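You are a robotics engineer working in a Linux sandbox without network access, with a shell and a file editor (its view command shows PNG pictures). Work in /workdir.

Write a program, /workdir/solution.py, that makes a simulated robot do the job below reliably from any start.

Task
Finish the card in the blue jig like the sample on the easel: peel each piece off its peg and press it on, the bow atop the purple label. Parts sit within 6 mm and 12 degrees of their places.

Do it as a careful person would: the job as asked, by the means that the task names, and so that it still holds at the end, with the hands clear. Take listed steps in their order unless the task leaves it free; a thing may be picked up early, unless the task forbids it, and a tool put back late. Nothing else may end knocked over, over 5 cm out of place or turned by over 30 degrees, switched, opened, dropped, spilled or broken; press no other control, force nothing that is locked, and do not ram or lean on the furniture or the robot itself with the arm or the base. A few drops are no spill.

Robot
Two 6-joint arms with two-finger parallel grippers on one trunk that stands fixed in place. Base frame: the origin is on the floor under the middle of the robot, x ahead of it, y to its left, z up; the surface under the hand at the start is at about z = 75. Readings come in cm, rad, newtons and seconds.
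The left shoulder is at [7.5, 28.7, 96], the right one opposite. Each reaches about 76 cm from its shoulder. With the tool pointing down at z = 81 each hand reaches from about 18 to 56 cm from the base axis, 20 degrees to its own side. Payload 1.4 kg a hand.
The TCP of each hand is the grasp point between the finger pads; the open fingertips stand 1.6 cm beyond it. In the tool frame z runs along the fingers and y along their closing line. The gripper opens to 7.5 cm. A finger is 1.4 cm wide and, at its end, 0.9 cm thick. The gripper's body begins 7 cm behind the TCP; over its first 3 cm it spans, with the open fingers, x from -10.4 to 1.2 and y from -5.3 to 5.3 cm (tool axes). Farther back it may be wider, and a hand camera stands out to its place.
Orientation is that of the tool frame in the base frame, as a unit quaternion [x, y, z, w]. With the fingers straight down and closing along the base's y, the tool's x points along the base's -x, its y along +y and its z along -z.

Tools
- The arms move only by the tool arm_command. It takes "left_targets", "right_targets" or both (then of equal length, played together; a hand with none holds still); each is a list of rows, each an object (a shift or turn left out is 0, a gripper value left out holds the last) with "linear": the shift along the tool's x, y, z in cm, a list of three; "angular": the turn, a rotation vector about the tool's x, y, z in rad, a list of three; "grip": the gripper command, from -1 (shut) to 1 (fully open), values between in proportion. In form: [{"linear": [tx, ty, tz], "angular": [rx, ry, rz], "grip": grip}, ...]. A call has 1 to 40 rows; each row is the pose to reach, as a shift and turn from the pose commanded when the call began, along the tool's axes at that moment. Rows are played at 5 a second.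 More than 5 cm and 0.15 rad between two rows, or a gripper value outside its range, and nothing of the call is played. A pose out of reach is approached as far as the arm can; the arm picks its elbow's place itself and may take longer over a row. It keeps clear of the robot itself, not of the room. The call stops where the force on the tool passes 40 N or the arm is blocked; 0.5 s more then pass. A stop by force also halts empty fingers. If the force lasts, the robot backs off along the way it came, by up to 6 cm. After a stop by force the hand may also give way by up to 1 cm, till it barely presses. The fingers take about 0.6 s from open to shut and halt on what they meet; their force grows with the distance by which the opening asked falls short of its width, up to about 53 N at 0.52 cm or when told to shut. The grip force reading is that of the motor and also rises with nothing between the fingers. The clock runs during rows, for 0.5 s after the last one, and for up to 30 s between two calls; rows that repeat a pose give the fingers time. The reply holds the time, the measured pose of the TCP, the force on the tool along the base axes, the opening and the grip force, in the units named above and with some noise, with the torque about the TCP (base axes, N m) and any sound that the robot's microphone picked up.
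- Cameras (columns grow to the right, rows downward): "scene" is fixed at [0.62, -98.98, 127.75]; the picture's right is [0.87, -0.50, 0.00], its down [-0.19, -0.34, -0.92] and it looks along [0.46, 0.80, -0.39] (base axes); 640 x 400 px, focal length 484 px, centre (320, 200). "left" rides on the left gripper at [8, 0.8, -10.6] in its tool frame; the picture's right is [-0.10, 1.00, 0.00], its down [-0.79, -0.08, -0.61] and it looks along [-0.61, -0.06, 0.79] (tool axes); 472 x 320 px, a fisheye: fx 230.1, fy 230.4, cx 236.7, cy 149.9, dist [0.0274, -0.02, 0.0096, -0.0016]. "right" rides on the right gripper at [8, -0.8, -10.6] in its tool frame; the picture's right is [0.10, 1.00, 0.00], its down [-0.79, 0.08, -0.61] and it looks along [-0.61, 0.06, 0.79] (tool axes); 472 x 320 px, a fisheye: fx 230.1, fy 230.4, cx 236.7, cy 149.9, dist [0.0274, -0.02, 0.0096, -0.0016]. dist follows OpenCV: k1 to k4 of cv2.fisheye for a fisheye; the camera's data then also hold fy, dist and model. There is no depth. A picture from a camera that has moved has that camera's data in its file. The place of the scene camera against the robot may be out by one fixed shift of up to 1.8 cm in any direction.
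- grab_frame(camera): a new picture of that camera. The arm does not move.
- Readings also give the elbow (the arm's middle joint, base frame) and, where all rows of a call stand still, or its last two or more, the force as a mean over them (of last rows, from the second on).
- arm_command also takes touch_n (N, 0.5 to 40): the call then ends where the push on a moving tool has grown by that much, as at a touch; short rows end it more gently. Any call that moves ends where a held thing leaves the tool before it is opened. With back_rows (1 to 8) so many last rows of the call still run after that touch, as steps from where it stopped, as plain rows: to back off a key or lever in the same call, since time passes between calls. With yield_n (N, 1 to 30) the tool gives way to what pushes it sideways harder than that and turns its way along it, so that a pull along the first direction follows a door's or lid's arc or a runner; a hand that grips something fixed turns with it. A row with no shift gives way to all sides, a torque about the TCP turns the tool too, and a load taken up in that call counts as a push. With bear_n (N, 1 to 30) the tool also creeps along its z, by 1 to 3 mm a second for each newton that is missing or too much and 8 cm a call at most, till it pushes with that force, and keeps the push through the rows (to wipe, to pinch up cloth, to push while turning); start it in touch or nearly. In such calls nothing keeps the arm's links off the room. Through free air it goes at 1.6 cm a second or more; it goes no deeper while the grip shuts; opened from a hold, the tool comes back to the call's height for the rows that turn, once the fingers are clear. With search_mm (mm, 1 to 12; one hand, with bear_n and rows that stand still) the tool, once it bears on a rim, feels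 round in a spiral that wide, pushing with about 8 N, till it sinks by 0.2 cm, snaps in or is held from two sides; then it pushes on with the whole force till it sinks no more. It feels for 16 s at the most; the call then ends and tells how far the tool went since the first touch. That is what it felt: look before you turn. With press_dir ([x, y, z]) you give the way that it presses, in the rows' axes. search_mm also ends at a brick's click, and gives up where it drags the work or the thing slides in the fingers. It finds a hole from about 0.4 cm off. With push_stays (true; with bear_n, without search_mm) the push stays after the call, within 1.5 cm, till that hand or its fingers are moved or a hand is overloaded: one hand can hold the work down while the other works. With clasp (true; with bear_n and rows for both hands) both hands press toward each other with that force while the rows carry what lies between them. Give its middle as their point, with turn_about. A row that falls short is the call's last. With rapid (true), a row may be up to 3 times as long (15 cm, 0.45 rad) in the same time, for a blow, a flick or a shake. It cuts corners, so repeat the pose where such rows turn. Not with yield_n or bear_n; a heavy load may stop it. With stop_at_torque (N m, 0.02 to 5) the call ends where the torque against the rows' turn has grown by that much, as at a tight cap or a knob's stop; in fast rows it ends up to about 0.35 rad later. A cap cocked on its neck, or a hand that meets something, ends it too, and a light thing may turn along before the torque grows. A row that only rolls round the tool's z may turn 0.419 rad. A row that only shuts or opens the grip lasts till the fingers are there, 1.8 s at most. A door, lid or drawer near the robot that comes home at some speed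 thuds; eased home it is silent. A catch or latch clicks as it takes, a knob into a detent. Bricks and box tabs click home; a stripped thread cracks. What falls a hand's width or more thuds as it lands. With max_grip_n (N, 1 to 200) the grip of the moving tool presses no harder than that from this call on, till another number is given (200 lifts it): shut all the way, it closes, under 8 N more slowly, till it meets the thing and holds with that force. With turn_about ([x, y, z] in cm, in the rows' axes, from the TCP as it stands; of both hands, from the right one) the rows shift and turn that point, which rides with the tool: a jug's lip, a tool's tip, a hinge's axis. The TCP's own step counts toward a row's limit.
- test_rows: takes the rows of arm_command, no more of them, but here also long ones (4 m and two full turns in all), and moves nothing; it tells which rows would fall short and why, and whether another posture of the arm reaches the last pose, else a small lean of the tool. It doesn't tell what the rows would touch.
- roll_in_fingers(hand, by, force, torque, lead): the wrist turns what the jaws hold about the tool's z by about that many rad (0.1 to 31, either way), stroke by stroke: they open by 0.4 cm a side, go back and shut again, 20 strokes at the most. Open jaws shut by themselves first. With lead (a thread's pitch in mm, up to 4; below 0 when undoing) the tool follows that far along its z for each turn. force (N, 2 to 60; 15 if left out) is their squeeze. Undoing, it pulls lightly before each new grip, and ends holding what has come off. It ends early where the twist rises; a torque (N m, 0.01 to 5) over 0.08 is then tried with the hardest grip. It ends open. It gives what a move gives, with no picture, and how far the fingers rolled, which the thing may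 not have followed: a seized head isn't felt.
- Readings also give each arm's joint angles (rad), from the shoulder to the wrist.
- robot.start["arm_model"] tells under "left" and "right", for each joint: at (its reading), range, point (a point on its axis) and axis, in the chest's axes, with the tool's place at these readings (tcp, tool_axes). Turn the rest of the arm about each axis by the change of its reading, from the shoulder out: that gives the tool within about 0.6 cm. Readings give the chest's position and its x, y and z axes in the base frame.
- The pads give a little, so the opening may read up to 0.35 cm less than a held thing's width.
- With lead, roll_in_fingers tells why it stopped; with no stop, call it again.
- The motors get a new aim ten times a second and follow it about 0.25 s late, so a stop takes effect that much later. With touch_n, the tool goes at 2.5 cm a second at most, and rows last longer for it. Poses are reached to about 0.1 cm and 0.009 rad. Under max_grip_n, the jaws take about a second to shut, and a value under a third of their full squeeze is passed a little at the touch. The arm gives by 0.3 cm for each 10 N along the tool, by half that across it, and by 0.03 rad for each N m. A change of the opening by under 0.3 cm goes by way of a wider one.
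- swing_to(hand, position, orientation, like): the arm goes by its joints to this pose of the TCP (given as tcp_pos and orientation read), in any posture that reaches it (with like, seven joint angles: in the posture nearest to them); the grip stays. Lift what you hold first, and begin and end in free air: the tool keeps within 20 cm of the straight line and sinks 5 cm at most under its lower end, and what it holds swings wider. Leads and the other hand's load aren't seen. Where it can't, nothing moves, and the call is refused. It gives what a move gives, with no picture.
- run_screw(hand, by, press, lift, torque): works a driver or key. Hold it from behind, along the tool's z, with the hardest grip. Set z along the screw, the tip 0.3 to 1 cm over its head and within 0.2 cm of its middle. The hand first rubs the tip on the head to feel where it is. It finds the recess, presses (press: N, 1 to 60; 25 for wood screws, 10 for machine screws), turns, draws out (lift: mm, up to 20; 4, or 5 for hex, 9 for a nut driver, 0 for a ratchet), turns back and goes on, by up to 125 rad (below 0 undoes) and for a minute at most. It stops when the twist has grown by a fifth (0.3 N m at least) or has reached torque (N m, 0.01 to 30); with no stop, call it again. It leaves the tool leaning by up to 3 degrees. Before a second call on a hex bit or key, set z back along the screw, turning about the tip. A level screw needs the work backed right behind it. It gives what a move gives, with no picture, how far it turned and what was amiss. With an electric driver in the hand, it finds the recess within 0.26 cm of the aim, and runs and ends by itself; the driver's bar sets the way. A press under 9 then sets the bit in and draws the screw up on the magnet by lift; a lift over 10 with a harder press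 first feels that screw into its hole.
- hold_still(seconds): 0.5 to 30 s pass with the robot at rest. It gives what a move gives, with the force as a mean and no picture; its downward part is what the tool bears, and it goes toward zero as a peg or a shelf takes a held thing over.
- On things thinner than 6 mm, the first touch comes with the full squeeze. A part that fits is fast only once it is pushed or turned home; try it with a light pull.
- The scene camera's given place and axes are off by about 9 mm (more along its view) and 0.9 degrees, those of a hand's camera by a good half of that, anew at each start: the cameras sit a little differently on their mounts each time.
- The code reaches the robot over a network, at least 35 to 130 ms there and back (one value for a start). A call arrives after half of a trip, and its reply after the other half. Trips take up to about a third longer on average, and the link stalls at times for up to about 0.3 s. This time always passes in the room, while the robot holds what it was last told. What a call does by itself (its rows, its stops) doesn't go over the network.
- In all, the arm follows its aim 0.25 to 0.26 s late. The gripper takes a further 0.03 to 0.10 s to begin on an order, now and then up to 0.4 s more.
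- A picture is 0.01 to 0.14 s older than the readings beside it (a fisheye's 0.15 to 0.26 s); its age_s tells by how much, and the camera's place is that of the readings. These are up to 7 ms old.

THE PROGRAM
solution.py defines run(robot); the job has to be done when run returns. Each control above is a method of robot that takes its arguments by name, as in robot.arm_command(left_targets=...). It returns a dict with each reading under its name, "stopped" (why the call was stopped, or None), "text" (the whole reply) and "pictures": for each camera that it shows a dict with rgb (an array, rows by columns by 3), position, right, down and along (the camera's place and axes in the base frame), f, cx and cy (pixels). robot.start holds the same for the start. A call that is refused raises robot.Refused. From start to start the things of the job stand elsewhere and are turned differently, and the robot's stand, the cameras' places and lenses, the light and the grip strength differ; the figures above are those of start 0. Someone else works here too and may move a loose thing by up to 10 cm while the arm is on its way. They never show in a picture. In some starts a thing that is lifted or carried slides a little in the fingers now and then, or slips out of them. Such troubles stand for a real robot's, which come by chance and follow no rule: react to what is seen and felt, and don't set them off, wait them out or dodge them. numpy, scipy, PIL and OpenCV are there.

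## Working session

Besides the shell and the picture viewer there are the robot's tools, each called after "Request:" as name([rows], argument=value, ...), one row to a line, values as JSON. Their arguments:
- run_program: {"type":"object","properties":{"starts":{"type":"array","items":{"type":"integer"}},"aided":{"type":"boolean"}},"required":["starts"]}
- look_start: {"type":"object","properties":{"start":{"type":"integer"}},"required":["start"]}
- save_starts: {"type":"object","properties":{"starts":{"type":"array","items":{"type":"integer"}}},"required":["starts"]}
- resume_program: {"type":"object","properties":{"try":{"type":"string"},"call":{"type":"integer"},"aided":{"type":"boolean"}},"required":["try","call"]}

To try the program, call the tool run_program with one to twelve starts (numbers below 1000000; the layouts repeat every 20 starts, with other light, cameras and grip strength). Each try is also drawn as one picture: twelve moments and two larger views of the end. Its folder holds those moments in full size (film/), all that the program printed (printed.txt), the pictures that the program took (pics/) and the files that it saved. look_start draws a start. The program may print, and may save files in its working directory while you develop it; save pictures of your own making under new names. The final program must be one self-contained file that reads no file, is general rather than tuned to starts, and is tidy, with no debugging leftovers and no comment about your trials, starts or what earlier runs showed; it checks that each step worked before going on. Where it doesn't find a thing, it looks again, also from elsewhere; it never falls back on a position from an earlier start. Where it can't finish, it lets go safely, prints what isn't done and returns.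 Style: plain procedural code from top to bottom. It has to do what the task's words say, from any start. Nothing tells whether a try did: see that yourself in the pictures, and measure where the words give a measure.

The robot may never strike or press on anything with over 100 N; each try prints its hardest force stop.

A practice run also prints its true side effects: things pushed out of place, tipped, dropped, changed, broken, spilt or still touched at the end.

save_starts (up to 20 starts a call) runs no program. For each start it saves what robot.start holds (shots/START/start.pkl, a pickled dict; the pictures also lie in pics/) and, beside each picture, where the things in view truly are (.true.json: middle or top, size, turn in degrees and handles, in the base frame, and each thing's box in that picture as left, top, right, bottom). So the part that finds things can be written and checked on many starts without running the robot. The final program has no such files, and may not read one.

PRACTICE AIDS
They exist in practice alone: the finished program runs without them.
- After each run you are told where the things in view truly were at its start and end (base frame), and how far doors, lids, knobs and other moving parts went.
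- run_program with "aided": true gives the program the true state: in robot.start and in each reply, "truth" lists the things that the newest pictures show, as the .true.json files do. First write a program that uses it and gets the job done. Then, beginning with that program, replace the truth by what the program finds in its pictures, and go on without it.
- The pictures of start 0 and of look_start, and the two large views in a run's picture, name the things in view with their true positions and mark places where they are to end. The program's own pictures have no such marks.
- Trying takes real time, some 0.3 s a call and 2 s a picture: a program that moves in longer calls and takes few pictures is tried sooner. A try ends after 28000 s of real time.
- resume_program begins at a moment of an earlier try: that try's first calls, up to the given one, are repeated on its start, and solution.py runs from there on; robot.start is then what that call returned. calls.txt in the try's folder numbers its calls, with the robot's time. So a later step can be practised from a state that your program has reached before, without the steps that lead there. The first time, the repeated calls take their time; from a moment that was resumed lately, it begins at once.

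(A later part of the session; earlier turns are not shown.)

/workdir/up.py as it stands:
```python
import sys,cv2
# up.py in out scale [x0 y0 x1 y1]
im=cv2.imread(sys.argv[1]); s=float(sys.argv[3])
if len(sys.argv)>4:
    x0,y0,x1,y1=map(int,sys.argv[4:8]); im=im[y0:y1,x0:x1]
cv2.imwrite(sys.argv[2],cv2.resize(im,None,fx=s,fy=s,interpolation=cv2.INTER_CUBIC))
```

View /workdir/v/a.png

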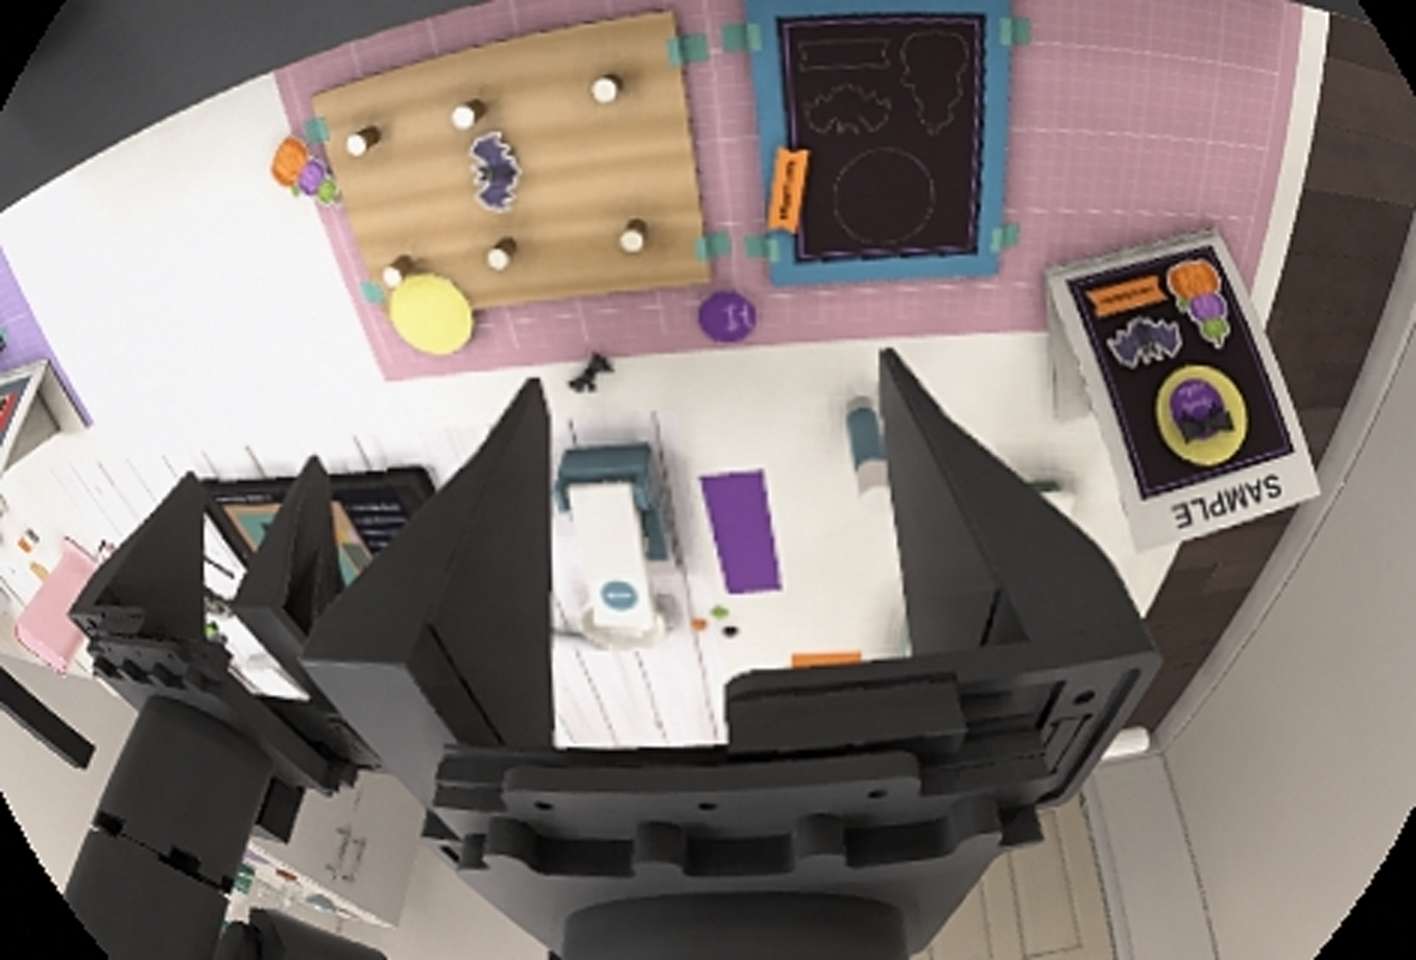

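View /workdir/v/b.png

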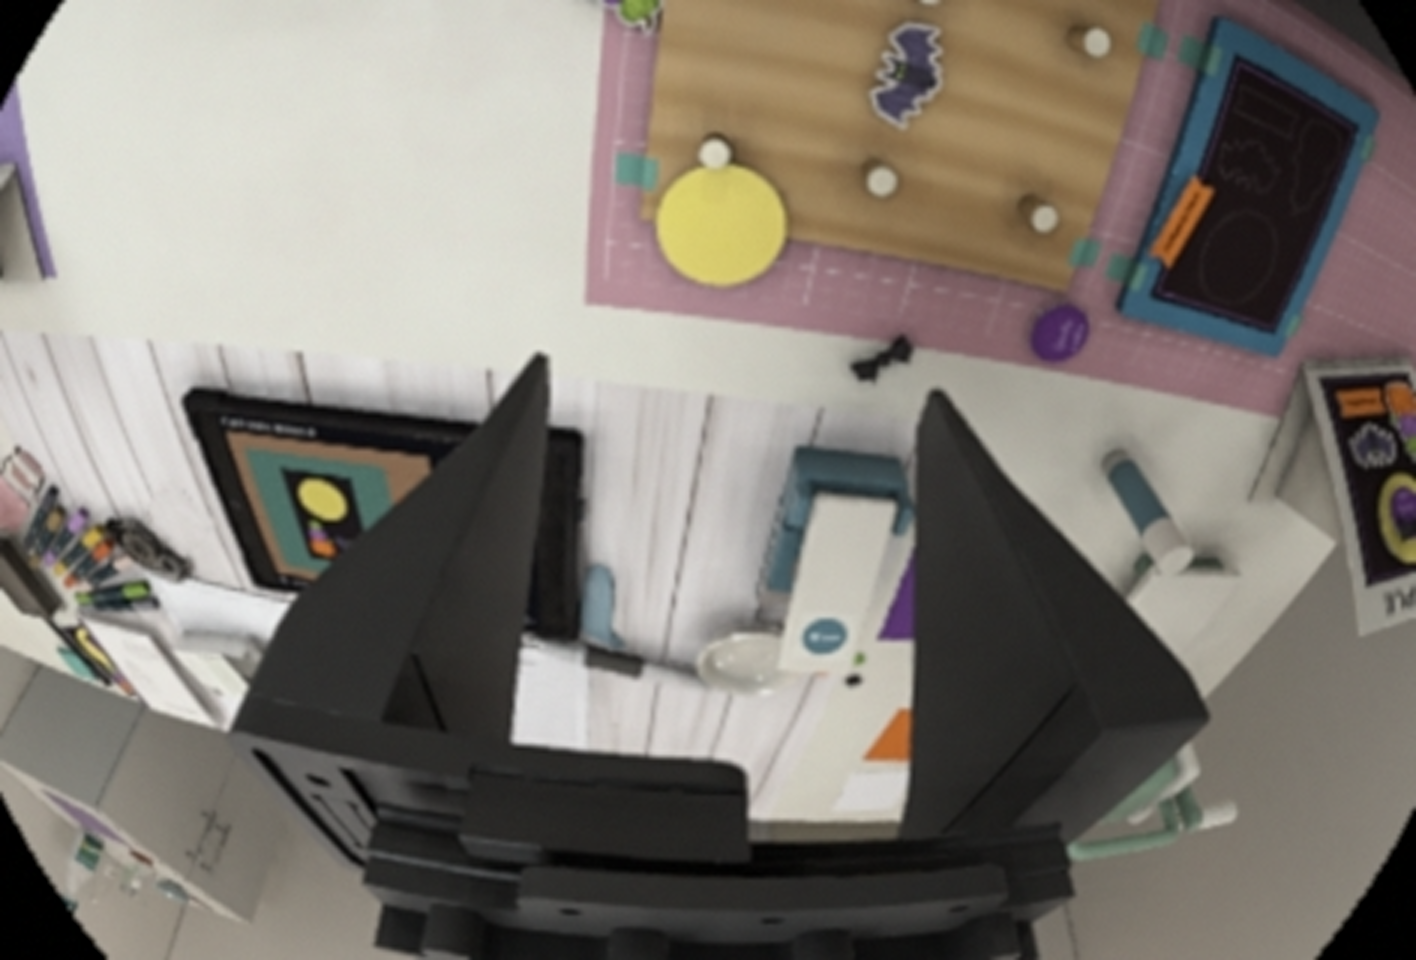

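View /workdir/v/c.png

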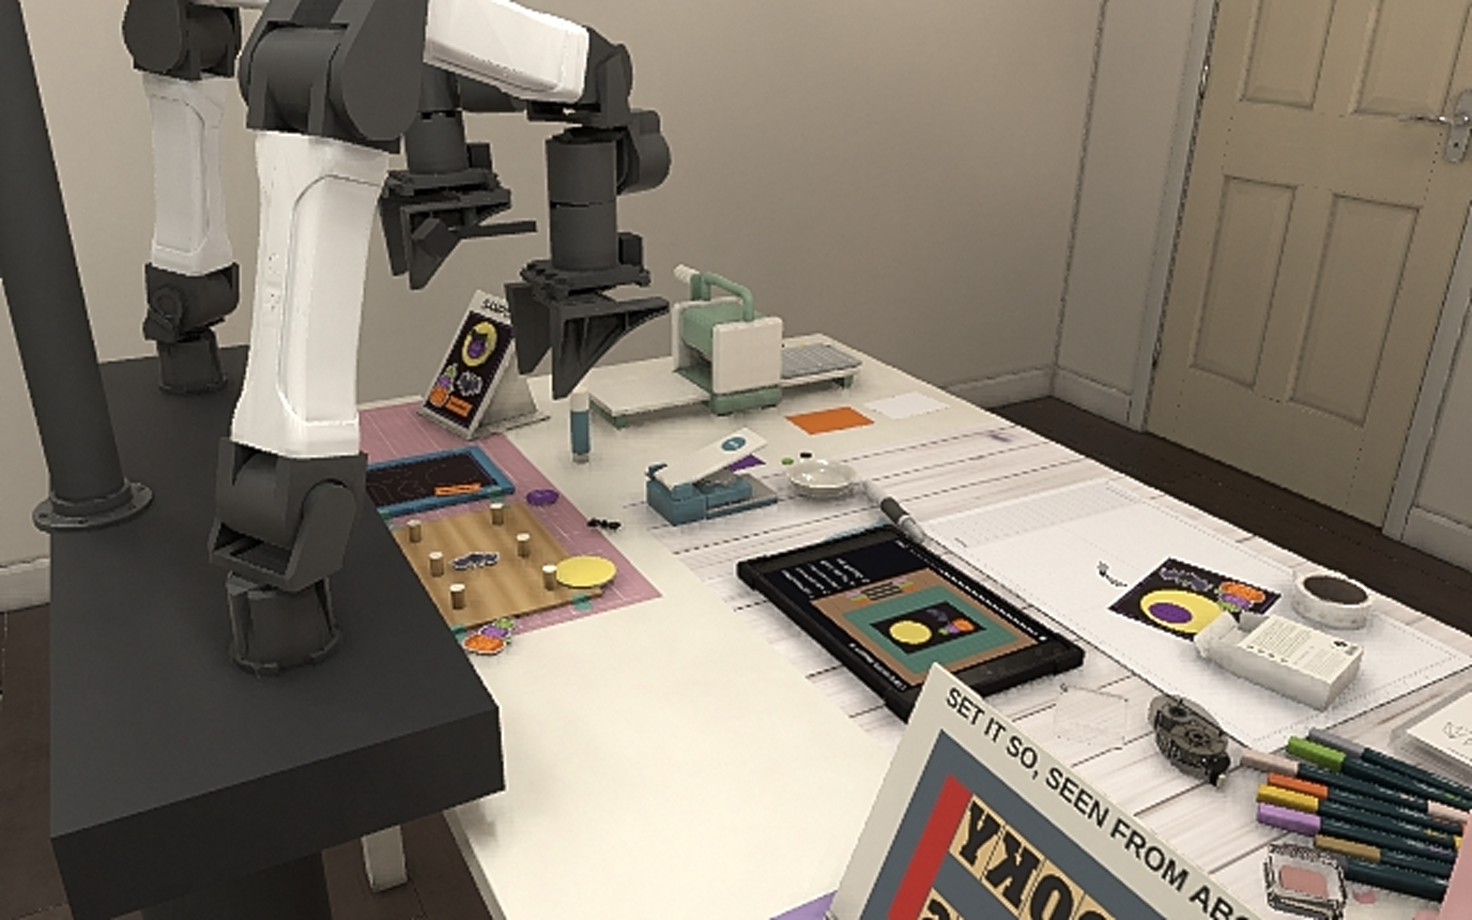

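```bash
cd /workdir; cat > tr.py <<'E'
import json,sys
for s in range(20):
    T={}
    for c in ['scene','left','right']:
        for t in json.load(open(f'shots/{s}/pics/000_{c}.true.json'))['things']:
            T[t['name']]=t
    print('start',s)
    for n in ['moon sticker','round label sticker','pumpkin sticker','bat sticker','banner sticker','ribbon bow','bare black card','sample easel','glue stick']:
        t=T.get(n)
        if t: print('   ',n.ljust(22),t['centre'],t['size'],t['yaw'],t['tilt'],t['foot_top_z'])
    print('    others',[n for n in T if 'sticker' not in n])
E
python3 tr.py
python3 - <<'E'
import cv2,numpy as np
for k in range(2):
  for cam in ['left']:
    ims=[cv2.imread(f'/workdir/shots/{s}/pics/000_{cam}.png')[:200] for s in range(k*10,k*10+10)]
    ims+= [ims[0]*0]*2
    cv2.imwrite(f'/workdir/v/m{k}.png',np.vstack([np.hstack(ims[i*3:i*3+3]) for i in range(4)]))
E
```

```text
start 0
    moon sticker           [34.2, -12.7, 75.8] [5.9, 5.9, 0.4] -134.0 0 [75.6, 76.0]
    round label sticker    [37.0, 6.2, 75.2] [3.6, 3.6, 0.4] -177.0 0 [75.0, 75.4]
    pumpkin sticker        [23.4, -18.6, 75.2] [3.8, 5.9, 0.4] -50.0 0 [75.0, 75.4]
    bat sticker            [25.8, -5.7, 75.8] [4.8, 2.8, 0.4] 173.0 0 [75.6, 76.0]
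    banner sticker         [28.9, 10.4, 76.0] [5.0, 1.6, 0.4] -11.0 0 [75.8, 76.2]
    ribbon bow             [40.5, -3.1, 75.4] [3.4, 2.0, 0.8] 134.0 0 [75.0, 75.8]
    bare black card        [26.5, 16.0, 75.7] [10.8, 14.0, 0.2] -90.0 0 [75.6, 75.8]
    sample easel           [39.2, 34.0, 82.5] [13.0, 12.2, 14.9] -76.0 0 [75.0, 89.9]
    glue stick             [45.0, 14.5, 79.0] [2.2, 2.2, 8.1] 90.0 0 [75.0, 83.1]
    others ['ribbon bow', 'bare black card', 'glue stick cap', 'punch lever', 'circle punch', 'glue stick', 'sample easel', 'tablet', 'purple card strip', 'burnisher', 'button dish']
start 1
    moon sticker           [24.1, 7.1, 75.9] [5.9, 5.9, 0.4] 30.0 3 [75.6, 76.3]
    round label sticker    [21.0, -0.7, 75.2] [3.6, 3.6, 0.4] -123.0 0 [75.0, 75.4]
    pumpkin sticker        [33.6, -19.8, 75.2] [3.8, 5.9, 0.4] 93.0 0 [75.0, 75.4]
    bat sticker            [22.1, -8.0, 75.6] [4.8, 2.8, 0.4] 9.0 9 [75.0, 76.2]
    banner sticker         [44.7, -1.6, 75.2] [5.0, 1.6, 0.4] 118.0 0 [75.0, 75.4]
    ribbon bow             [24.7, -18.1, 75.4] [3.4, 2.0, 0.8] 125.0 0 [75.0, 75.8]
    bare black card        [31.5, 16.0, 75.7] [10.8, 14.0, 0.2] -90.0 0 [75.6, 75.8]
    sample easel           [33.3, 32.9, 82.5] [13.0, 12.2, 14.9] -80.0 0 [75.0, 89.9]
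    glue stick             [50.0, 14.5, 79.0] [2.2, 2.2, 8.1] 90.0 0 [75.0, 83.1]
    others ['ribbon bow', 'bare black card', 'glue stick cap', 'sample easel', 'glue stick', 'punch lever', 'circle punch', 'tablet', 'burnisher', 'purple card strip', 'button dish']
start 2
    moon sticker           [44.8, 19.1, 76.0] [5.9, 5.9, 0.4] -88.0 0 [75.8, 76.2]
    round label sticker    [27.9, -3.0, 75.7] [3.6, 3.6, 0.4] -57.0 15 [74.8, 76.5]
    pumpkin sticker        [37.4, -1.1, 75.8] [3.8, 5.9, 0.4] 16.0 0 [75.6, 76.0]
    bat sticker            [30.5, 16.1, 75.7] [4.8, 2.8, 0.4] -144.0 15 [74.8, 76.5]
    banner sticker         [28.0, -9.6, 75.2] [5.0, 1.6, 0.4] -170.0 0 [75.0, 75.4]
    ribbon bow             [29.7, 10.5, 76.0] [3.4, 2.0, 0.8] 22.0 0 [75.6, 76.4]
    bare black card        [36.5, 26.0, 75.7] [10.8, 14.0, 0.2] -90.0 0 [75.6, 75.8]
    sample easel           [42.4, 41.5, 82.5] [13.0, 12.2, 14.9] -91.0 0 [75.0, 89.9]
    glue stick             [55.0, 24.5, 79.0] [2.2, 2.2, 8.1] 90.0 0 [75.0, 83.1]
    others ['ribbon bow', 'bare black card', 'glue stick cap', 'sample easel', 'glue stick', 'punch lever', 'circle punch', 'purple card strip']
start 3
    moon sticker           [40.6, -5.9, 75.6] [5.9, 5.9, 0.4] -56.0 9 [74.8, 76.5]
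    round label sticker    [24.4, 11.3, 76.0] [3.6, 3.6, 0.4] 75.0 0 [75.8, 76.2]
    pumpkin sticker        [24.1, -17.7, 75.6] [3.8, 5.9, 0.4] -131.0 13 [74.7, 76.4]
    bat sticker            [37.4, 8.5, 75.9] [4.8, 2.8, 0.4] 73.0 16 [74.9, 76.8]
    banner sticker         [30.9, -3.8, 75.8] [5.0, 1.6, 0.4] 137.0 0 [75.6, 76.0]
    ribbon bow             [28.6, 5.3, 76.0] [3.4, 2.0, 0.8] -42.0 0 [75.6, 76.4]
    bare black card        [31.5, 16.0, 75.7] [10.8, 14.0, 0.2] -90.0 0 [75.6, 75.8]
    sample easel           [30.8, 34.3, 82.5] [13.0, 12.2, 14.9] -71.0 0 [75.0, 89.9]
    glue stick             [50.0, 14.5, 79.0] [2.2, 2.2, 8.1] 90.0 0 [75.0, 83.1]
    others ['ribbon bow', 'bare black card', 'glue stick cap', 'glue stick', 'sample easel', 'punch lever', 'circle punch', 'purple card strip', 'tablet']
start 4
    moon sticker           [37.4, 6.5, 75.9] [5.9, 5.9, 0.4] 126.0 2 [75.6, 76.3]
    round label sticker    [23.3, -19.9, 75.2] [3.6, 3.6, 0.4] -171.0 0 [75.0, 75.4]
    pumpkin sticker        [40.9, -13.3, 75.6] [3.8, 5.9, 0.4] 159.0 9 [74.9, 76.3]
    bat sticker            [38.8, -0.7, 75.8] [4.8, 2.8, 0.4] 179.0 0 [75.6, 76.0]
    banner sticker         [22.5, 1.1, 75.5] [5.0, 1.6, 0.4] -102.0 15 [75.0, 76.1]
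    ribbon bow             [25.7, -10.4, 76.0] [3.4, 2.0, 0.8] 62.0 0 [75.6, 76.4]
    bare black card        [31.5, 16.0, 75.7] [10.8, 14.0, 0.2] -90.0 0 [75.6, 75.8]
    sample easel           [32.4, 36.1, 82.5] [13.0, 12.2, 14.9] -97.0 0 [75.0, 89.9]
    glue stick             [50.0, 14.5, 79.0] [2.2, 2.2, 8.1] 90.0 0 [75.0, 83.1]
    others ['ribbon bow', 'bare black card', 'glue stick cap', 'punch lever', 'circle punch', 'glue stick', 'sample easel', 'purple card strip', 'tablet', 'burnisher', 'button dish']
start 5
    moon sticker           [52.3, -9.3, 75.5] [5.9, 5.9, 0.4] 25.0 6 [74.9, 76.1]
    round label sticker    [42.3, -13.5, 75.8] [3.6, 3.6, 0.4] -176.0 0 [75.6, 76.0]
    pumpkin sticker        [54.7, -23.3, 75.2] [3.8, 5.9, 0.4] 123.0 0 [75.0, 75.4]
    bat sticker            [32.0, -21.6, 75.5] [4.8, 2.8, 0.4] -97.0 12 [74.8, 76.1]
    banner sticker         [41.8, 1.5, 76.0] [5.0, 1.6, 0.4] -34.0 1 [75.8, 76.3]
    ribbon bow             [44.3, -26.2, 76.0] [3.4, 2.0, 0.8] 74.0 0 [75.6, 76.4]
    bare black card        [41.5, 6.0, 75.7] [10.8, 14.0, 0.2] -90.0 0 [75.6, 75.8]
    sample easel           [51.3, 23.9, 82.5] [13.0, 12.2, 14.9] -124.0 0 [75.0, 89.9]
    glue stick             [60.0, 4.5, 79.0] [2.2, 2.2, 8.1] 90.0 0 [75.0, 83.1]
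    others ['ribbon bow', 'bare black card', 'sample easel', 'glue stick cap', 'punch lever', 'circle punch', 'glue stick']
start 6
    moon sticker           [45.1, -6.4, 75.2] [5.9, 5.9, 0.4] 82.0 0 [75.0, 75.4]
    round label sticker    [43.4, -25.0, 75.2] [3.6, 3.6, 0.4] 114.0 0 [75.0, 75.4]
    pumpkin sticker        [27.9, -28.1, 75.6] [3.8, 5.9, 0.4] -13.0 8 [75.0, 76.2]
    bat sticker            [21.6, -1.7, 75.7] [4.8, 2.8, 0.4] -152.0 12 [74.9, 76.4]
    banner sticker         [35.7, -5.9, 75.8] [5.0, 1.6, 0.4] -171.0 0 [75.6, 76.0]
    ribbon bow             [30.8, -15.9, 76.0] [3.4, 2.0, 0.8] -66.0 0 [75.6, 76.4]
    bare black card        [31.5, 6.0, 75.7] [10.8, 14.0, 0.2] -90.0 0 [75.6, 75.8]
    sample easel           [28.6, 25.0, 82.5] [13.0, 12.2, 14.9] -93.0 0 [75.0, 89.9]
    glue stick             [50.0, 4.5, 79.0] [2.2, 2.2, 8.1] 90.0 0 [75.0, 83.1]
    others ['ribbon bow', 'bare black card', 'sample easel', 'glue stick cap', 'glue stick', 'punch lever', 'circle punch', 'tablet', 'purple card strip', 'burnisher']
start 7
    moon sticker           [35.4, 13.8, 76.0] [5.9, 5.9, 0.4] 125.0 15 [74.7, 77.2]
    round label sticker    [41.7, -9.6, 75.2] [3.6, 3.6, 0.4] 98.0 0 [75.0, 75.4]
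    pumpkin sticker        [41.4, -1.9, 75.6] [3.8, 5.9, 0.4] 136.0 7 [74.9, 76.2]
    bat sticker            [30.8, 4.3, 75.8] [4.8, 2.8, 0.4] -152.0 0 [75.6, 76.0]
    banner sticker         [24.2, 12.3, 75.5] [5.0, 1.6, 0.4] 156.0 22 [75.0, 76.0]
    ribbon bow             [21.9, 5.7, 75.4] [3.4, 2.0, 0.8] 45.0 0 [75.0, 75.8]
    bare black card        [31.5, 21.0, 75.7] [10.8, 14.0, 0.2] -90.0 0 [75.6, 75.8]
    sample easel           [32.1, 36.7, 82.5] [13.0, 12.2, 14.9] -92.0 0 [75.0, 89.9]
    glue stick             [50.0, 19.5, 79.0] [2.2, 2.2, 8.1] 90.0 0 [75.0, 83.1]
    others ['ribbon bow', 'sample easel', 'bare black card', 'glue stick cap', 'glue stick', 'tablet', 'bare acrylic block', 'punch lever', 'purple card strip', 'circle punch']
start 8
    moon sticker           [44.1, -12.1, 75.7] [5.9, 5.9, 0.4] 85.0 10 [75.0, 76.5]
    round label sticker    [37.8, -0.7, 75.6] [3.6, 3.6, 0.4] -111.0 14 [74.9, 76.4]
    pumpkin sticker        [56.8, -11.7, 75.5] [3.8, 5.9, 0.4] -89.0 10 [74.7, 76.3]
    bat sticker            [48.9, 12.6, 75.9] [4.8, 2.8, 0.4] -129.0 3 [75.6, 76.3]
    banner sticker         [59.3, 3.4, 75.2] [5.0, 1.6, 0.4] 63.0 0 [75.0, 75.4]
    ribbon bow             [48.1, 6.2, 76.0] [3.4, 2.0, 0.8] -36.0 0 [75.6, 76.4]
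    bare black card        [46.5, 21.0, 75.7] [10.8, 14.0, 0.2] -90.0 0 [75.6, 75.8]
    sample easel           [45.8, 40.1, 82.5] [13.0, 12.2, 14.9] -92.0 0 [75.0, 89.9]
    glue stick             [65.0, 19.5, 79.0] [2.2, 2.2, 8.1] 90.0 0 [75.0, 83.1]
    others ['ribbon bow', 'bare black card', 'sample easel', 'glue stick cap', 'glue stick']
start 9
    moon sticker           [35.5, -3.3, 77.8] [5.9, 5.9, 0.4] -90.0 0 [77.6, 78.0]
    round label sticker    [42.2, -2.5, 75.2] [3.6, 3.6, 0.4] -149.0 0 [75.0, 75.4]
    pumpkin sticker        [43.5, -24.3, 75.2] [3.8, 5.9, 0.4] -137.0 0 [75.0, 75.4]
    bat sticker            [24.7, -20.6, 75.8] [4.8, 2.8, 0.4] 133.0 0 [75.6, 76.0]
    banner sticker         [24.2, -15.3, 75.8] [5.0, 1.6, 0.4] -4.0 0 [75.6, 76.0]
    ribbon bow             [42.7, -11.0, 75.4] [3.4, 2.0, 0.8] 38.0 0 [75.0, 75.8]
    bare black card        [31.5, 11.0, 75.7] [10.8, 14.0, 0.2] -90.0 0 [75.6, 75.8]
    sample easel           [42.6, 28.1, 82.5] [13.0, 12.2, 14.9] -106.0 0 [75.0, 89.9]
    glue stick             [50.0, 9.5, 79.0] [2.2, 2.2, 8.1] 90.0 0 [75.0, 83.1]
    others ['ribbon bow', 'bare black card', 'glue stick cap', 'glue stick', 'sample easel', 'punch lever', 'circle punch', 'purple card strip']
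start 10
    moon sticker           [38.5, 10.4, 76.0] [5.9, 5.9, 0.4] -3.0 0 [75.8, 76.2]
    round label sticker    [21.7, 2.6, 75.2] [3.6, 3.6, 0.4] -123.0 0 [75.0, 75.4]
    pumpkin sticker        [30.7, -14.1, 75.8] [3.8, 5.9, 0.4] -136.0 0 [75.6, 76.0]
    bat sticker            [38.6, -19.7, 75.2] [4.8, 2.8, 0.4] -89.0 0 [75.0, 75.4]
    banner sticker         [42.9, -1.3, 75.2] [5.0, 1.6, 0.4] -150.0 0 [75.0, 75.4]
    ribbon bow             [40.3, -7.6, 75.8] [3.4, 2.0, 0.8] 131.0 17 [74.8, 76.7]
    bare black card        [31.5, 16.0, 75.7] [10.8, 14.0, 0.2] -90.0 0 [75.6, 75.8]
    sample easel           [40.5, 32.8, 82.5] [13.0, 12.2, 14.9] -109.0 0 [75.0, 89.9]
    glue stick             [50.0, 14.5, 79.0] [2.2, 2.2, 8.1] 90.0 0 [75.0, 83.1]
    others ['ribbon bow', 'bare black card', 'sample easel', 'glue stick cap', 'glue stick', 'punch lever', 'circle punch', 'purple card strip', 'tablet', 'burnisher', 'button dish']
start 11
    moon sticker           [47.8, 6.4, 75.9] [5.9, 5.9, 0.4] 150.0 2 [75.6, 76.3]
    round label sticker    [46.9, -13.5, 75.8] [3.6, 3.6, 0.4] 41.0 0 [75.6, 76.0]
    pumpkin sticker        [56.0, -18.1, 75.2] [3.8, 5.9, 0.4] 6.0 0 [75.0, 75.4]
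    bat sticker            [58.6, -8.7, 75.2] [4.8, 2.8, 0.4] -28.0 0 [75.0, 75.4]
    banner sticker         [36.5, -10.2, 75.2] [5.0, 1.6, 0.4] 58.0 0 [75.0, 75.4]
    ribbon bow             [46.0, -4.6, 76.0] [3.4, 2.0, 0.8] 177.0 0 [75.6, 76.4]
    bare black card        [46.5, 16.0, 75.7] [10.8, 14.0, 0.2] -90.0 0 [75.6, 75.8]
    sample easel           [53.8, 35.9, 82.5] [13.0, 12.2, 14.9] -73.0 0 [75.0, 89.9]
    glue stick             [65.0, 14.5, 79.0] [2.2, 2.2, 8.1] 90.0 0 [75.0, 83.1]
    others ['ribbon bow', 'bare black card', 'sample easel', 'glue stick cap', 'glue stick']
start 12
    moon sticker           [33.1, 2.1, 75.7] [5.9, 5.9, 0.4] 14.0 10 [74.9, 76.6]
    round label sticker    [52.7, 2.6, 75.2] [3.6, 3.6, 0.4] 123.0 0 [75.0, 75.4]
    pumpkin sticker        [41.4, -19.8, 75.2] [3.8, 5.9, 0.4] -177.0 0 [75.0, 75.4]
    bat sticker            [52.7, -4.3, 75.2] [4.8, 2.8, 0.4] 135.0 0 [75.0, 75.4]
    banner sticker         [38.6, 8.6, 75.8] [5.0, 1.6, 0.4] 19.0 24 [75.0, 76.7]
    ribbon bow             [40.2, -4.1, 76.0] [3.4, 2.0, 0.8] -90.0 0 [75.6, 76.4]
    bare black card        [41.5, 16.0, 75.7] [10.8, 14.0, 0.2] -90.0 0 [75.6, 75.8]
    sample easel           [51.1, 32.8, 82.5] [13.0, 12.2, 14.9] -124.0 0 [75.0, 89.9]
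    glue stick             [60.0, 14.5, 79.0] [2.2, 2.2, 8.1] 90.0 0 [75.0, 83.1]
    others ['ribbon bow', 'bare black card', 'glue stick cap', 'sample easel', 'glue stick', 'punch lever', 'circle punch']
start 13
    moon sticker           [33.9, 2.3, 75.9] [5.9, 5.9, 0.4] 69.0 3 [75.6, 76.3]
    round label sticker    [41.6, -22.2, 75.6] [3.6, 3.6, 0.4] 143.0 14 [74.8, 76.5]
    pumpkin sticker        [49.6, -16.5, 75.2] [3.8, 5.9, 0.4] -118.0 0 [75.0, 75.4]
    bat sticker            [46.0, 4.8, 75.8] [4.8, 2.8, 0.4] -14.0 15 [74.9, 76.7]
    banner sticker         [27.4, -22.7, 75.2] [5.0, 1.6, 0.4] 91.0 0 [75.0, 75.4]
    ribbon bow             [46.5, -4.5, 75.4] [3.4, 2.0, 0.8] 92.0 0 [75.0, 75.8]
    bare black card        [36.5, 11.0, 75.7] [10.8, 14.0, 0.2] -90.0 0 [75.6, 75.8]
    sample easel           [44.4, 28.2, 82.5] [13.0, 12.2, 14.9] -98.0 0 [75.0, 89.9]
    glue stick             [55.0, 9.5, 79.0] [2.2, 2.2, 8.1] 90.0 0 [75.0, 83.1]
    others ['ribbon bow', 'sample easel', 'punch lever', 'bare black card', 'circle punch', 'glue stick cap', 'glue stick', 'tablet']
start 14
    moon sticker           [43.6, 0.6, 75.2] [5.9, 5.9, 0.4] -123.0 0 [75.0, 75.4]
    round label sticker    [27.8, 0.0, 75.8] [3.6, 3.6, 0.4] -150.0 0 [75.6, 76.0]
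    pumpkin sticker        [22.2, -15.5, 75.6] [3.8, 5.9, 0.4] 36.0 11 [74.7, 76.4]
    bat sticker            [42.0, -16.6, 75.2] [4.8, 2.8, 0.4] -78.0 0 [75.0, 75.4]
    banner sticker         [26.5, -7.4, 75.8] [5.0, 1.6, 0.4] -170.0 0 [75.6, 76.0]
    ribbon bow             [34.4, -4.8, 76.0] [3.4, 2.0, 0.8] -17.0 0 [75.6, 76.4]
    bare black card        [31.5, 11.0, 75.7] [10.8, 14.0, 0.2] -90.0 0 [75.6, 75.8]
    sample easel           [40.2, 26.3, 82.5] [13.0, 12.2, 14.9] -111.0 0 [75.0, 89.9]
    glue stick             [50.0, 9.5, 79.0] [2.2, 2.2, 8.1] 90.0 0 [75.0, 83.1]
    others ['ribbon bow', 'bare black card', 'glue stick cap', 'sample easel', 'glue stick', 'punch lever', 'circle punch', 'tablet', 'purple card strip', 'burnisher', 'button dish']
start 15
    moon sticker           [58.7, -14.1, 75.2] [5.9, 5.9, 0.4] 18.0 0 [75.0, 75.4]
    round label sticker    [58.9, -6.5, 75.2] [3.6, 3.6, 0.4] 114.0 0 [75.0, 75.4]
    pumpkin sticker        [47.8, -19.9, 75.2] [3.8, 5.9, 0.4] 90.0 0 [75.0, 75.4]
    bat sticker            [37.8, 7.2, 75.2] [4.8, 2.8, 0.4] 0.0 0 [75.0, 75.4]
    banner sticker         [37.1, -17.3, 75.5] [5.0, 1.6, 0.4] -114.0 11 [75.0, 76.1]
    ribbon bow             [36.9, -6.2, 75.4] [3.4, 2.0, 0.8] 131.0 0 [75.0, 75.8]
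    bare black card        [46.5, 16.0, 75.7] [10.8, 14.0, 0.2] -90.0 0 [75.6, 75.8]
    sample easel           [51.8, 32.2, 82.5] [13.0, 12.2, 14.9] -83.0 0 [75.0, 89.9]
    glue stick             [65.0, 14.5, 79.0] [2.2, 2.2, 8.1] 90.0 0 [75.0, 83.1]
    others ['ribbon bow', 'bare black card', 'sample easel', 'glue stick cap', 'glue stick']
start 16
    moon sticker           [60.3, -7.5, 75.2] [5.9, 5.9, 0.4] 83.0 0 [75.0, 75.4]
    round label sticker    [42.5, 4.8, 75.8] [3.6, 3.6, 0.4] -137.0 0 [75.6, 76.0]
    pumpkin sticker        [53.1, 11.3, 76.0] [3.8, 5.9, 0.4] -9.0 0 [75.8, 76.2]
    bat sticker            [38.3, -19.8, 75.2] [4.8, 2.8, 0.4] -6.0 0 [75.0, 75.4]
    banner sticker         [53.8, -16.1, 75.8] [5.0, 1.6, 0.4] -167.0 0 [75.6, 76.0]
    ribbon bow             [35.6, -6.7, 75.4] [3.4, 2.0, 0.8] 70.0 0 [75.0, 75.8]
    bare black card        [46.5, 16.0, 75.7] [10.8, 14.0, 0.2] -90.0 0 [75.6, 75.8]
    sample easel           [44.7, 35.7, 82.5] [13.0, 12.2, 14.9] -105.0 0 [75.0, 89.9]
    glue stick             [65.0, 14.5, 79.0] [2.2, 2.2, 8.1] 90.0 0 [75.0, 83.1]
    others ['ribbon bow', 'bare black card', 'sample easel', 'glue stick cap', 'glue stick']
start 17
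    moon sticker           [38.8, -12.0, 75.2] [5.9, 5.9, 0.4] 23.0 0 [75.0, 75.4]
    round label sticker    [17.4, -16.8, 75.6] [3.6, 3.6, 0.4] -122.0 12 [74.9, 76.3]
    pumpkin sticker        [24.3, 2.5, 75.6] [3.8, 5.9, 0.4] -121.0 14 [74.7, 76.6]
    bat sticker            [38.0, -3.4, 75.2] [4.8, 2.8, 0.4] 40.0 0 [75.0, 75.4]
    banner sticker         [36.0, -24.4, 75.2] [5.0, 1.6, 0.4] -93.0 0 [75.0, 75.4]
    ribbon bow             [16.1, -5.8, 75.4] [3.4, 2.0, 0.8] 131.0 0 [75.0, 75.8]
    bare black card        [26.5, 11.0, 75.7] [10.8, 14.0, 0.2] -90.0 0 [75.6, 75.8]
    sample easel           [24.9, 25.8, 82.5] [13.0, 12.2, 14.9] -86.0 0 [75.0, 89.9]
    glue stick             [45.0, 9.5, 79.0] [2.2, 2.2, 8.1] 90.0 0 [75.0, 83.1]
    others ['ribbon bow', 'bare black card', 'glue stick cap', 'glue stick', 'sample easel', 'punch lever', 'tablet', 'circle punch', 'purple card strip', 'burnisher']
start 18
    moon sticker           [48.4, -14.2, 75.2] [5.9, 5.9, 0.4] 10.0 0 [75.0, 75.4]
    round label sticker    [28.2, -17.4, 75.6] [3.6, 3.6, 0.4] -51.0 13 [74.8, 76.3]
    pumpkin sticker        [30.6, 10.3, 76.0] [3.8, 5.9, 0.4] 29.0 0 [75.8, 76.2]
    bat sticker            [46.9, 4.8, 75.2] [4.8, 2.8, 0.4] -85.0 0 [75.0, 75.4]
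    banner sticker         [37.3, -19.4, 75.2] [5.0, 1.6, 0.4] 0.0 0 [75.0, 75.4]
    ribbon bow             [26.0, -7.9, 75.4] [3.4, 2.0, 0.8] 135.0 0 [75.0, 75.8]
    bare black card        [36.5, 16.0, 75.7] [10.8, 14.0, 0.2] -90.0 0 [75.6, 75.8]
    sample easel           [38.8, 32.8, 82.5] [13.0, 12.2, 14.9] -91.0 0 [75.0, 89.9]
    glue stick             [55.0, 14.5, 79.0] [2.2, 2.2, 8.1] 90.0 0 [75.0, 83.1]
    others ['ribbon bow', 'bare black card', 'sample easel', 'glue stick cap', 'glue stick', 'punch lever', 'circle punch', 'purple card strip']
start 19
    moon sticker           [23.6, 5.7, 76.0] [5.9, 5.9, 0.4] 154.0 1 [75.7, 76.3]
    round label sticker    [17.2, -23.2, 75.2] [3.6, 3.6, 0.4] -118.0 0 [75.0, 75.4]
    pumpkin sticker        [39.7, -16.6, 75.2] [3.8, 5.9, 0.4] -171.0 0 [75.0, 75.4]
    bat sticker            [17.0, -11.9, 75.6] [4.8, 2.8, 0.4] -177.0 9 [75.0, 76.2]
    banner sticker         [34.8, -10.7, 75.7] [5.0, 1.6, 0.4] -99.0 25 [75.0, 76.4]
    ribbon bow             [35.2, 3.6, 76.0] [3.4, 2.0, 0.8] -62.0 31 [74.7, 77.3]
    bare black card        [26.5, 11.0, 75.7] [10.8, 14.0, 0.2] -90.0 0 [75.6, 75.8]
    sample easel           [36.8, 26.8, 82.5] [13.0, 12.2, 14.9] -94.0 0 [75.0, 89.9]
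    glue stick             [45.0, 9.5, 79.0] [2.2, 2.2, 8.1] 90.0 0 [75.0, 83.1]
    others ['ribbon bow', 'glue stick cap', 'bare black card', 'glue stick', 'sample easel', 'punch lever', 'circle punch', 'purple card strip', 'craft button', 'tablet', 'burnisher']
```

View /workdir/v/m0.png

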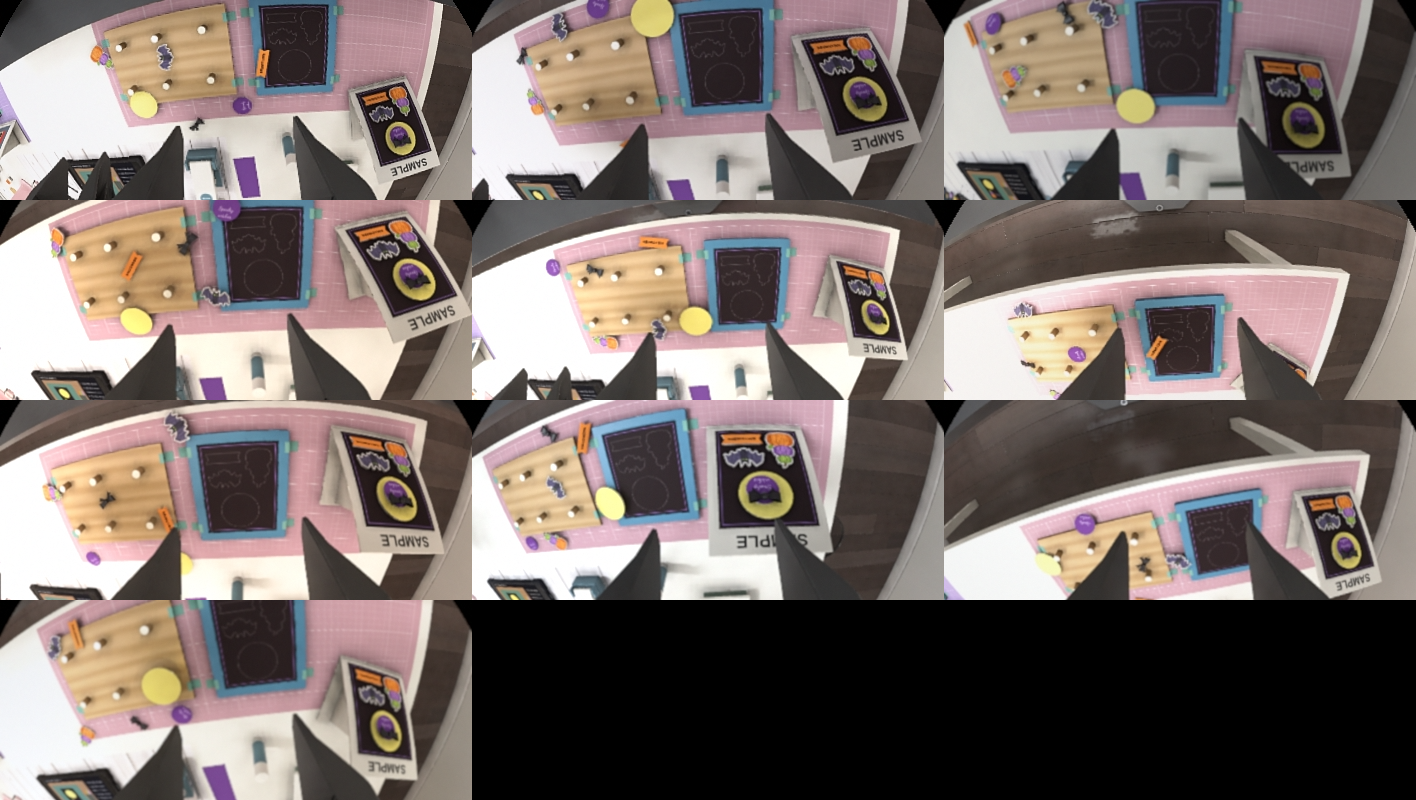

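View /workdir/v/m1.png

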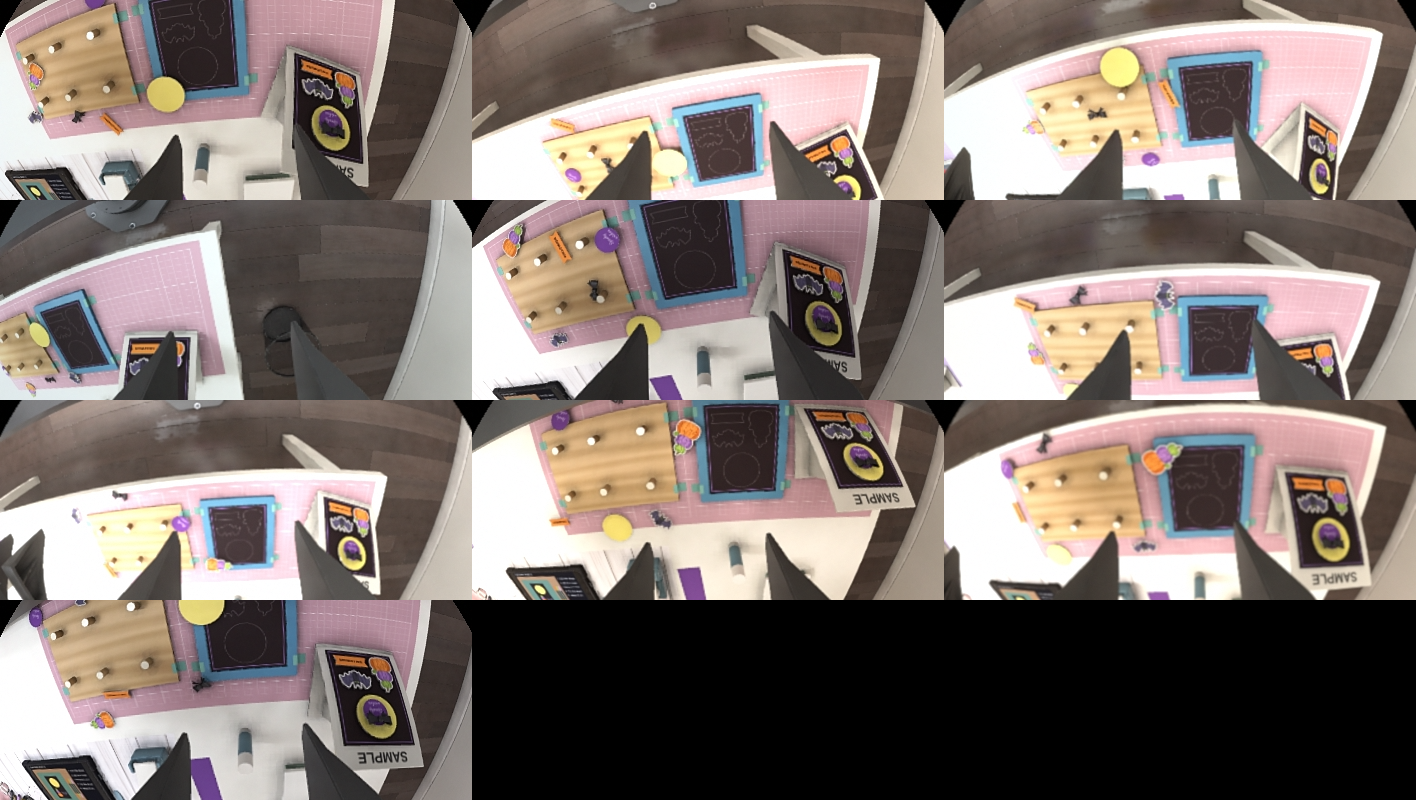

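Request:
look_start(start=9)

```text
t: 0.0
left_tcp_pos: [32.07, 8.71, 96.83]
left_orientation: [0.003, 1.0, 0.003, -0.001]
left_contact_force: [-1.4, 0.8, -1.0]
left_ft_torque: [-0.01, 0.0, 0.0]
left_finger_gap: 7.5
left_gripper_force: 0.1
left_joint angles: [0.611, 0.398, 0.0, 1.398, 1.353, 1.573, 0.607]
left_elbow: [16.03, 23.05, 120.3]
right_tcp_pos: [28.77, -17.0, 102.4]
right_orientation: [-0.001, 1.0, 0.003, 0.0]
right_contact_force: [-0.5, 0.2, -0.1]
right_ft_torque: [-0.01, 0.0, 0.0]
right_finger_gap: 7.47
right_gripper_force: 0.0
right_joint angles: [0.443, 0.119, 0.0, 1.524, 1.496, 1.567, 0.443]
right_elbow: [10.77, -27.77, 122.12]
chest position: [0.09, -0.15, 95.93]
chest axes: [[1.0, 0.0, 0.0], [0.0, 1.0, 0.0], [0.0, 0.0, 1.0]]
pictures: runs/002_start9/pics/000_scene.png, runs/002_start9/pics/000_right.png, runs/002_start9/pics/000_left.png
```

```bash
cd /workdir; python3 -c "
import pickle,json
d=pickle.load(open('shots/0/start.pkl','rb'))
print(d.keys())
print(d.get('arm_model'))
for s in range(20):
    d=pickle.load(open(f'shots/{s}/start.pkl','rb'))
    print(s,d['left_tcp_pos'],d['right_tcp_pos'],d['chest position'],d['pictures']['scene']['position'],d['pictures']['scene']['along'],d['pictures']['scene']['f'],d['pictures']['left']['f'],d['pictures']['left']['cx'],d['pictures']['right']['f'])
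"; python3 up.py shots/7/pics/000_left.png v/a.png 5 80 0 400 200
```

```text
dict_keys(['stopped', 'text', 't', 'left_tcp_pos', 'left_orientation', 'left_contact_force', 'left_ft_torque', 'left_finger_gap', 'left_gripper_force', 'left_joint angles', 'left_elbow', 'right_tcp_pos', 'right_orientation', 'right_contact_force', 'right_ft_torque', 'right_finger_gap', 'right_gripper_force', 'right_joint angles', 'right_elbow', 'chest position', 'chest axes', 'pictures'])
None
0 [25.71, 8.81, 101.88] [31.04, -12.36, 96.79] [0.02, -0.0, 96.0] [  0.62 -98.98 127.75] [ 0.4567  0.7986 -0.392 ] 483.6 230.1 236.7 230.1
1 [30.07, 14.66, 96.66] [34.95, -18.18, 96.81] [-0.07, -0.07, 95.99] [-48.38  59.26 177.44] [ 0.624  -0.4182 -0.6601] 549.5 230.1 236.7 230.1
2 [36.36, 26.17, 96.78] [29.23, -41.12, 96.47] [-0.02, 0.03, 96.02] [-15.56  86.44 113.92] [ 0.4872 -0.8248 -0.2868] 549.5 230.1 236.7 230.1
3 [31.05, 12.02, 96.76] [28.72, -17.1, 100.67] [0.04, 0.02, 95.99] [-20.48  41.48 162.76] [ 0.4494 -0.47   -0.7597] 480.5 230.1 236.7 230.1
4 [25.27, 10.46, 101.25] [31.61, -10.85, 96.65] [-0.02, 0.07, 96.01] [ 87.5   -5.8  191.69] [-0.2788 -0.0055 -0.9603] 439.5 230.1 236.7 230.1
5 [26.78, 5.66, 96.72] [34.87, -18.43, 96.73] [-0.04, -0.04, 96.01] [ 84.28 -29.52 193.12] [-0.1107  0.1331 -0.9849] 312.1 230.1 236.7 230.1
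6 [26.37, 6.63, 96.78] [29.47, -26.27, 96.6] [0.03, 0.03, 95.92] [ 122.12 -149.78  191.64] [-0.3636  0.6813 -0.6353] 549.5 230.1 236.7 230.1
7 [30.0, 31.31, 96.58] [30.5, -38.87, 96.48] [0.02, 0.06, 95.93] [106.93  -3.8  220.9 ] [-0.3385  0.0022 -0.941 ] 549.5 230.1 236.7 230.1
8 [29.75, 15.2, 96.58] [26.19, -46.35, 96.66] [-0.07, -0.09, 96.06] [109.78 -60.23 170.44] [-0.3459  0.4231 -0.8375] 326.8 230.1 236.7 230.1
9 [32.07, 8.71, 96.83] [28.77, -17.0, 102.4] [0.09, -0.15, 95.93] [ 107.75 -119.29  162.13] [-0.3534  0.7035 -0.6166] 549.5 230.1 236.7 230.1
10 [33.42, 20.73, 96.63] [31.31, -11.56, 96.72] [-0.03, -0.01, 96.07] [ 1.1214e+02 -4.0000e-02  2.1809e+02] [-0.3487 -0.0677 -0.9348] 549.5 230.1 236.7 230.1
11 [30.7, 13.54, 96.54] [25.34, -46.59, 102.44] [-0.01, 0.01, 96.11] [  4.61   0.21 147.3 ] [ 0.5963  0.0137 -0.8027] 240.1 230.1 236.7 230.1
12 [31.1, 11.92, 96.64] [30.3, -13.9, 96.69] [-0.0, 0.08, 95.94] [ 72.04 -46.5  186.64] [-0.0467  0.3074 -0.9504] 388.6 230.1 236.7 230.1
13 [28.45, 42.46, 96.45] [32.74, -22.04, 99.12] [0.03, -0.02, 96.06] [ 97.82 -19.62 192.18] [-0.2743  0.0785 -0.9584] 388.8 230.1 236.7 230.1
14 [31.21, 12.0, 96.67] [33.39, -21.06, 96.76] [0.05, 0.05, 96.12] [165.94  35.61 159.52] [-0.7705 -0.3996 -0.4966] 549.5 230.1 236.7 230.1
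15 [31.88, 10.27, 96.73] [29.49, -15.67, 102.1] [0.0, -0.14, 96.0] [ -6.2  -90.51 117.07] [ 0.6542  0.6976 -0.2921] 549.5 230.1 236.7 230.1
16 [29.19, 16.19, 102.98] [31.12, -11.9, 96.83] [-0.02, 0.08, 95.9] [ 83.7  -78.02 167.55] [-0.074   0.5988 -0.7974] 393.2 230.1 236.7 230.1
17 [26.84, 5.42, 99.92] [30.8, -30.11, 99.72] [-0.08, 0.03, 96.0] [120.06 -68.12 146.12] [-0.5632  0.4505 -0.6928] 395.3 230.1 236.7 230.1
18 [30.17, 14.15, 96.76] [30.23, -14.16, 96.73] [0.07, -0.02, 95.95] [105.33  63.02 154.98] [-0.3962 -0.6357 -0.6625] 549.5 230.1 236.7 230.1
19 [31.78, 10.66, 96.67] [28.44, -17.41, 101.77] [-0.02, -0.03, 96.04] [ -0.53  77.97 131.73] [ 0.256  -0.8222 -0.5083] 549.5 230.1 236.7 230.1
```

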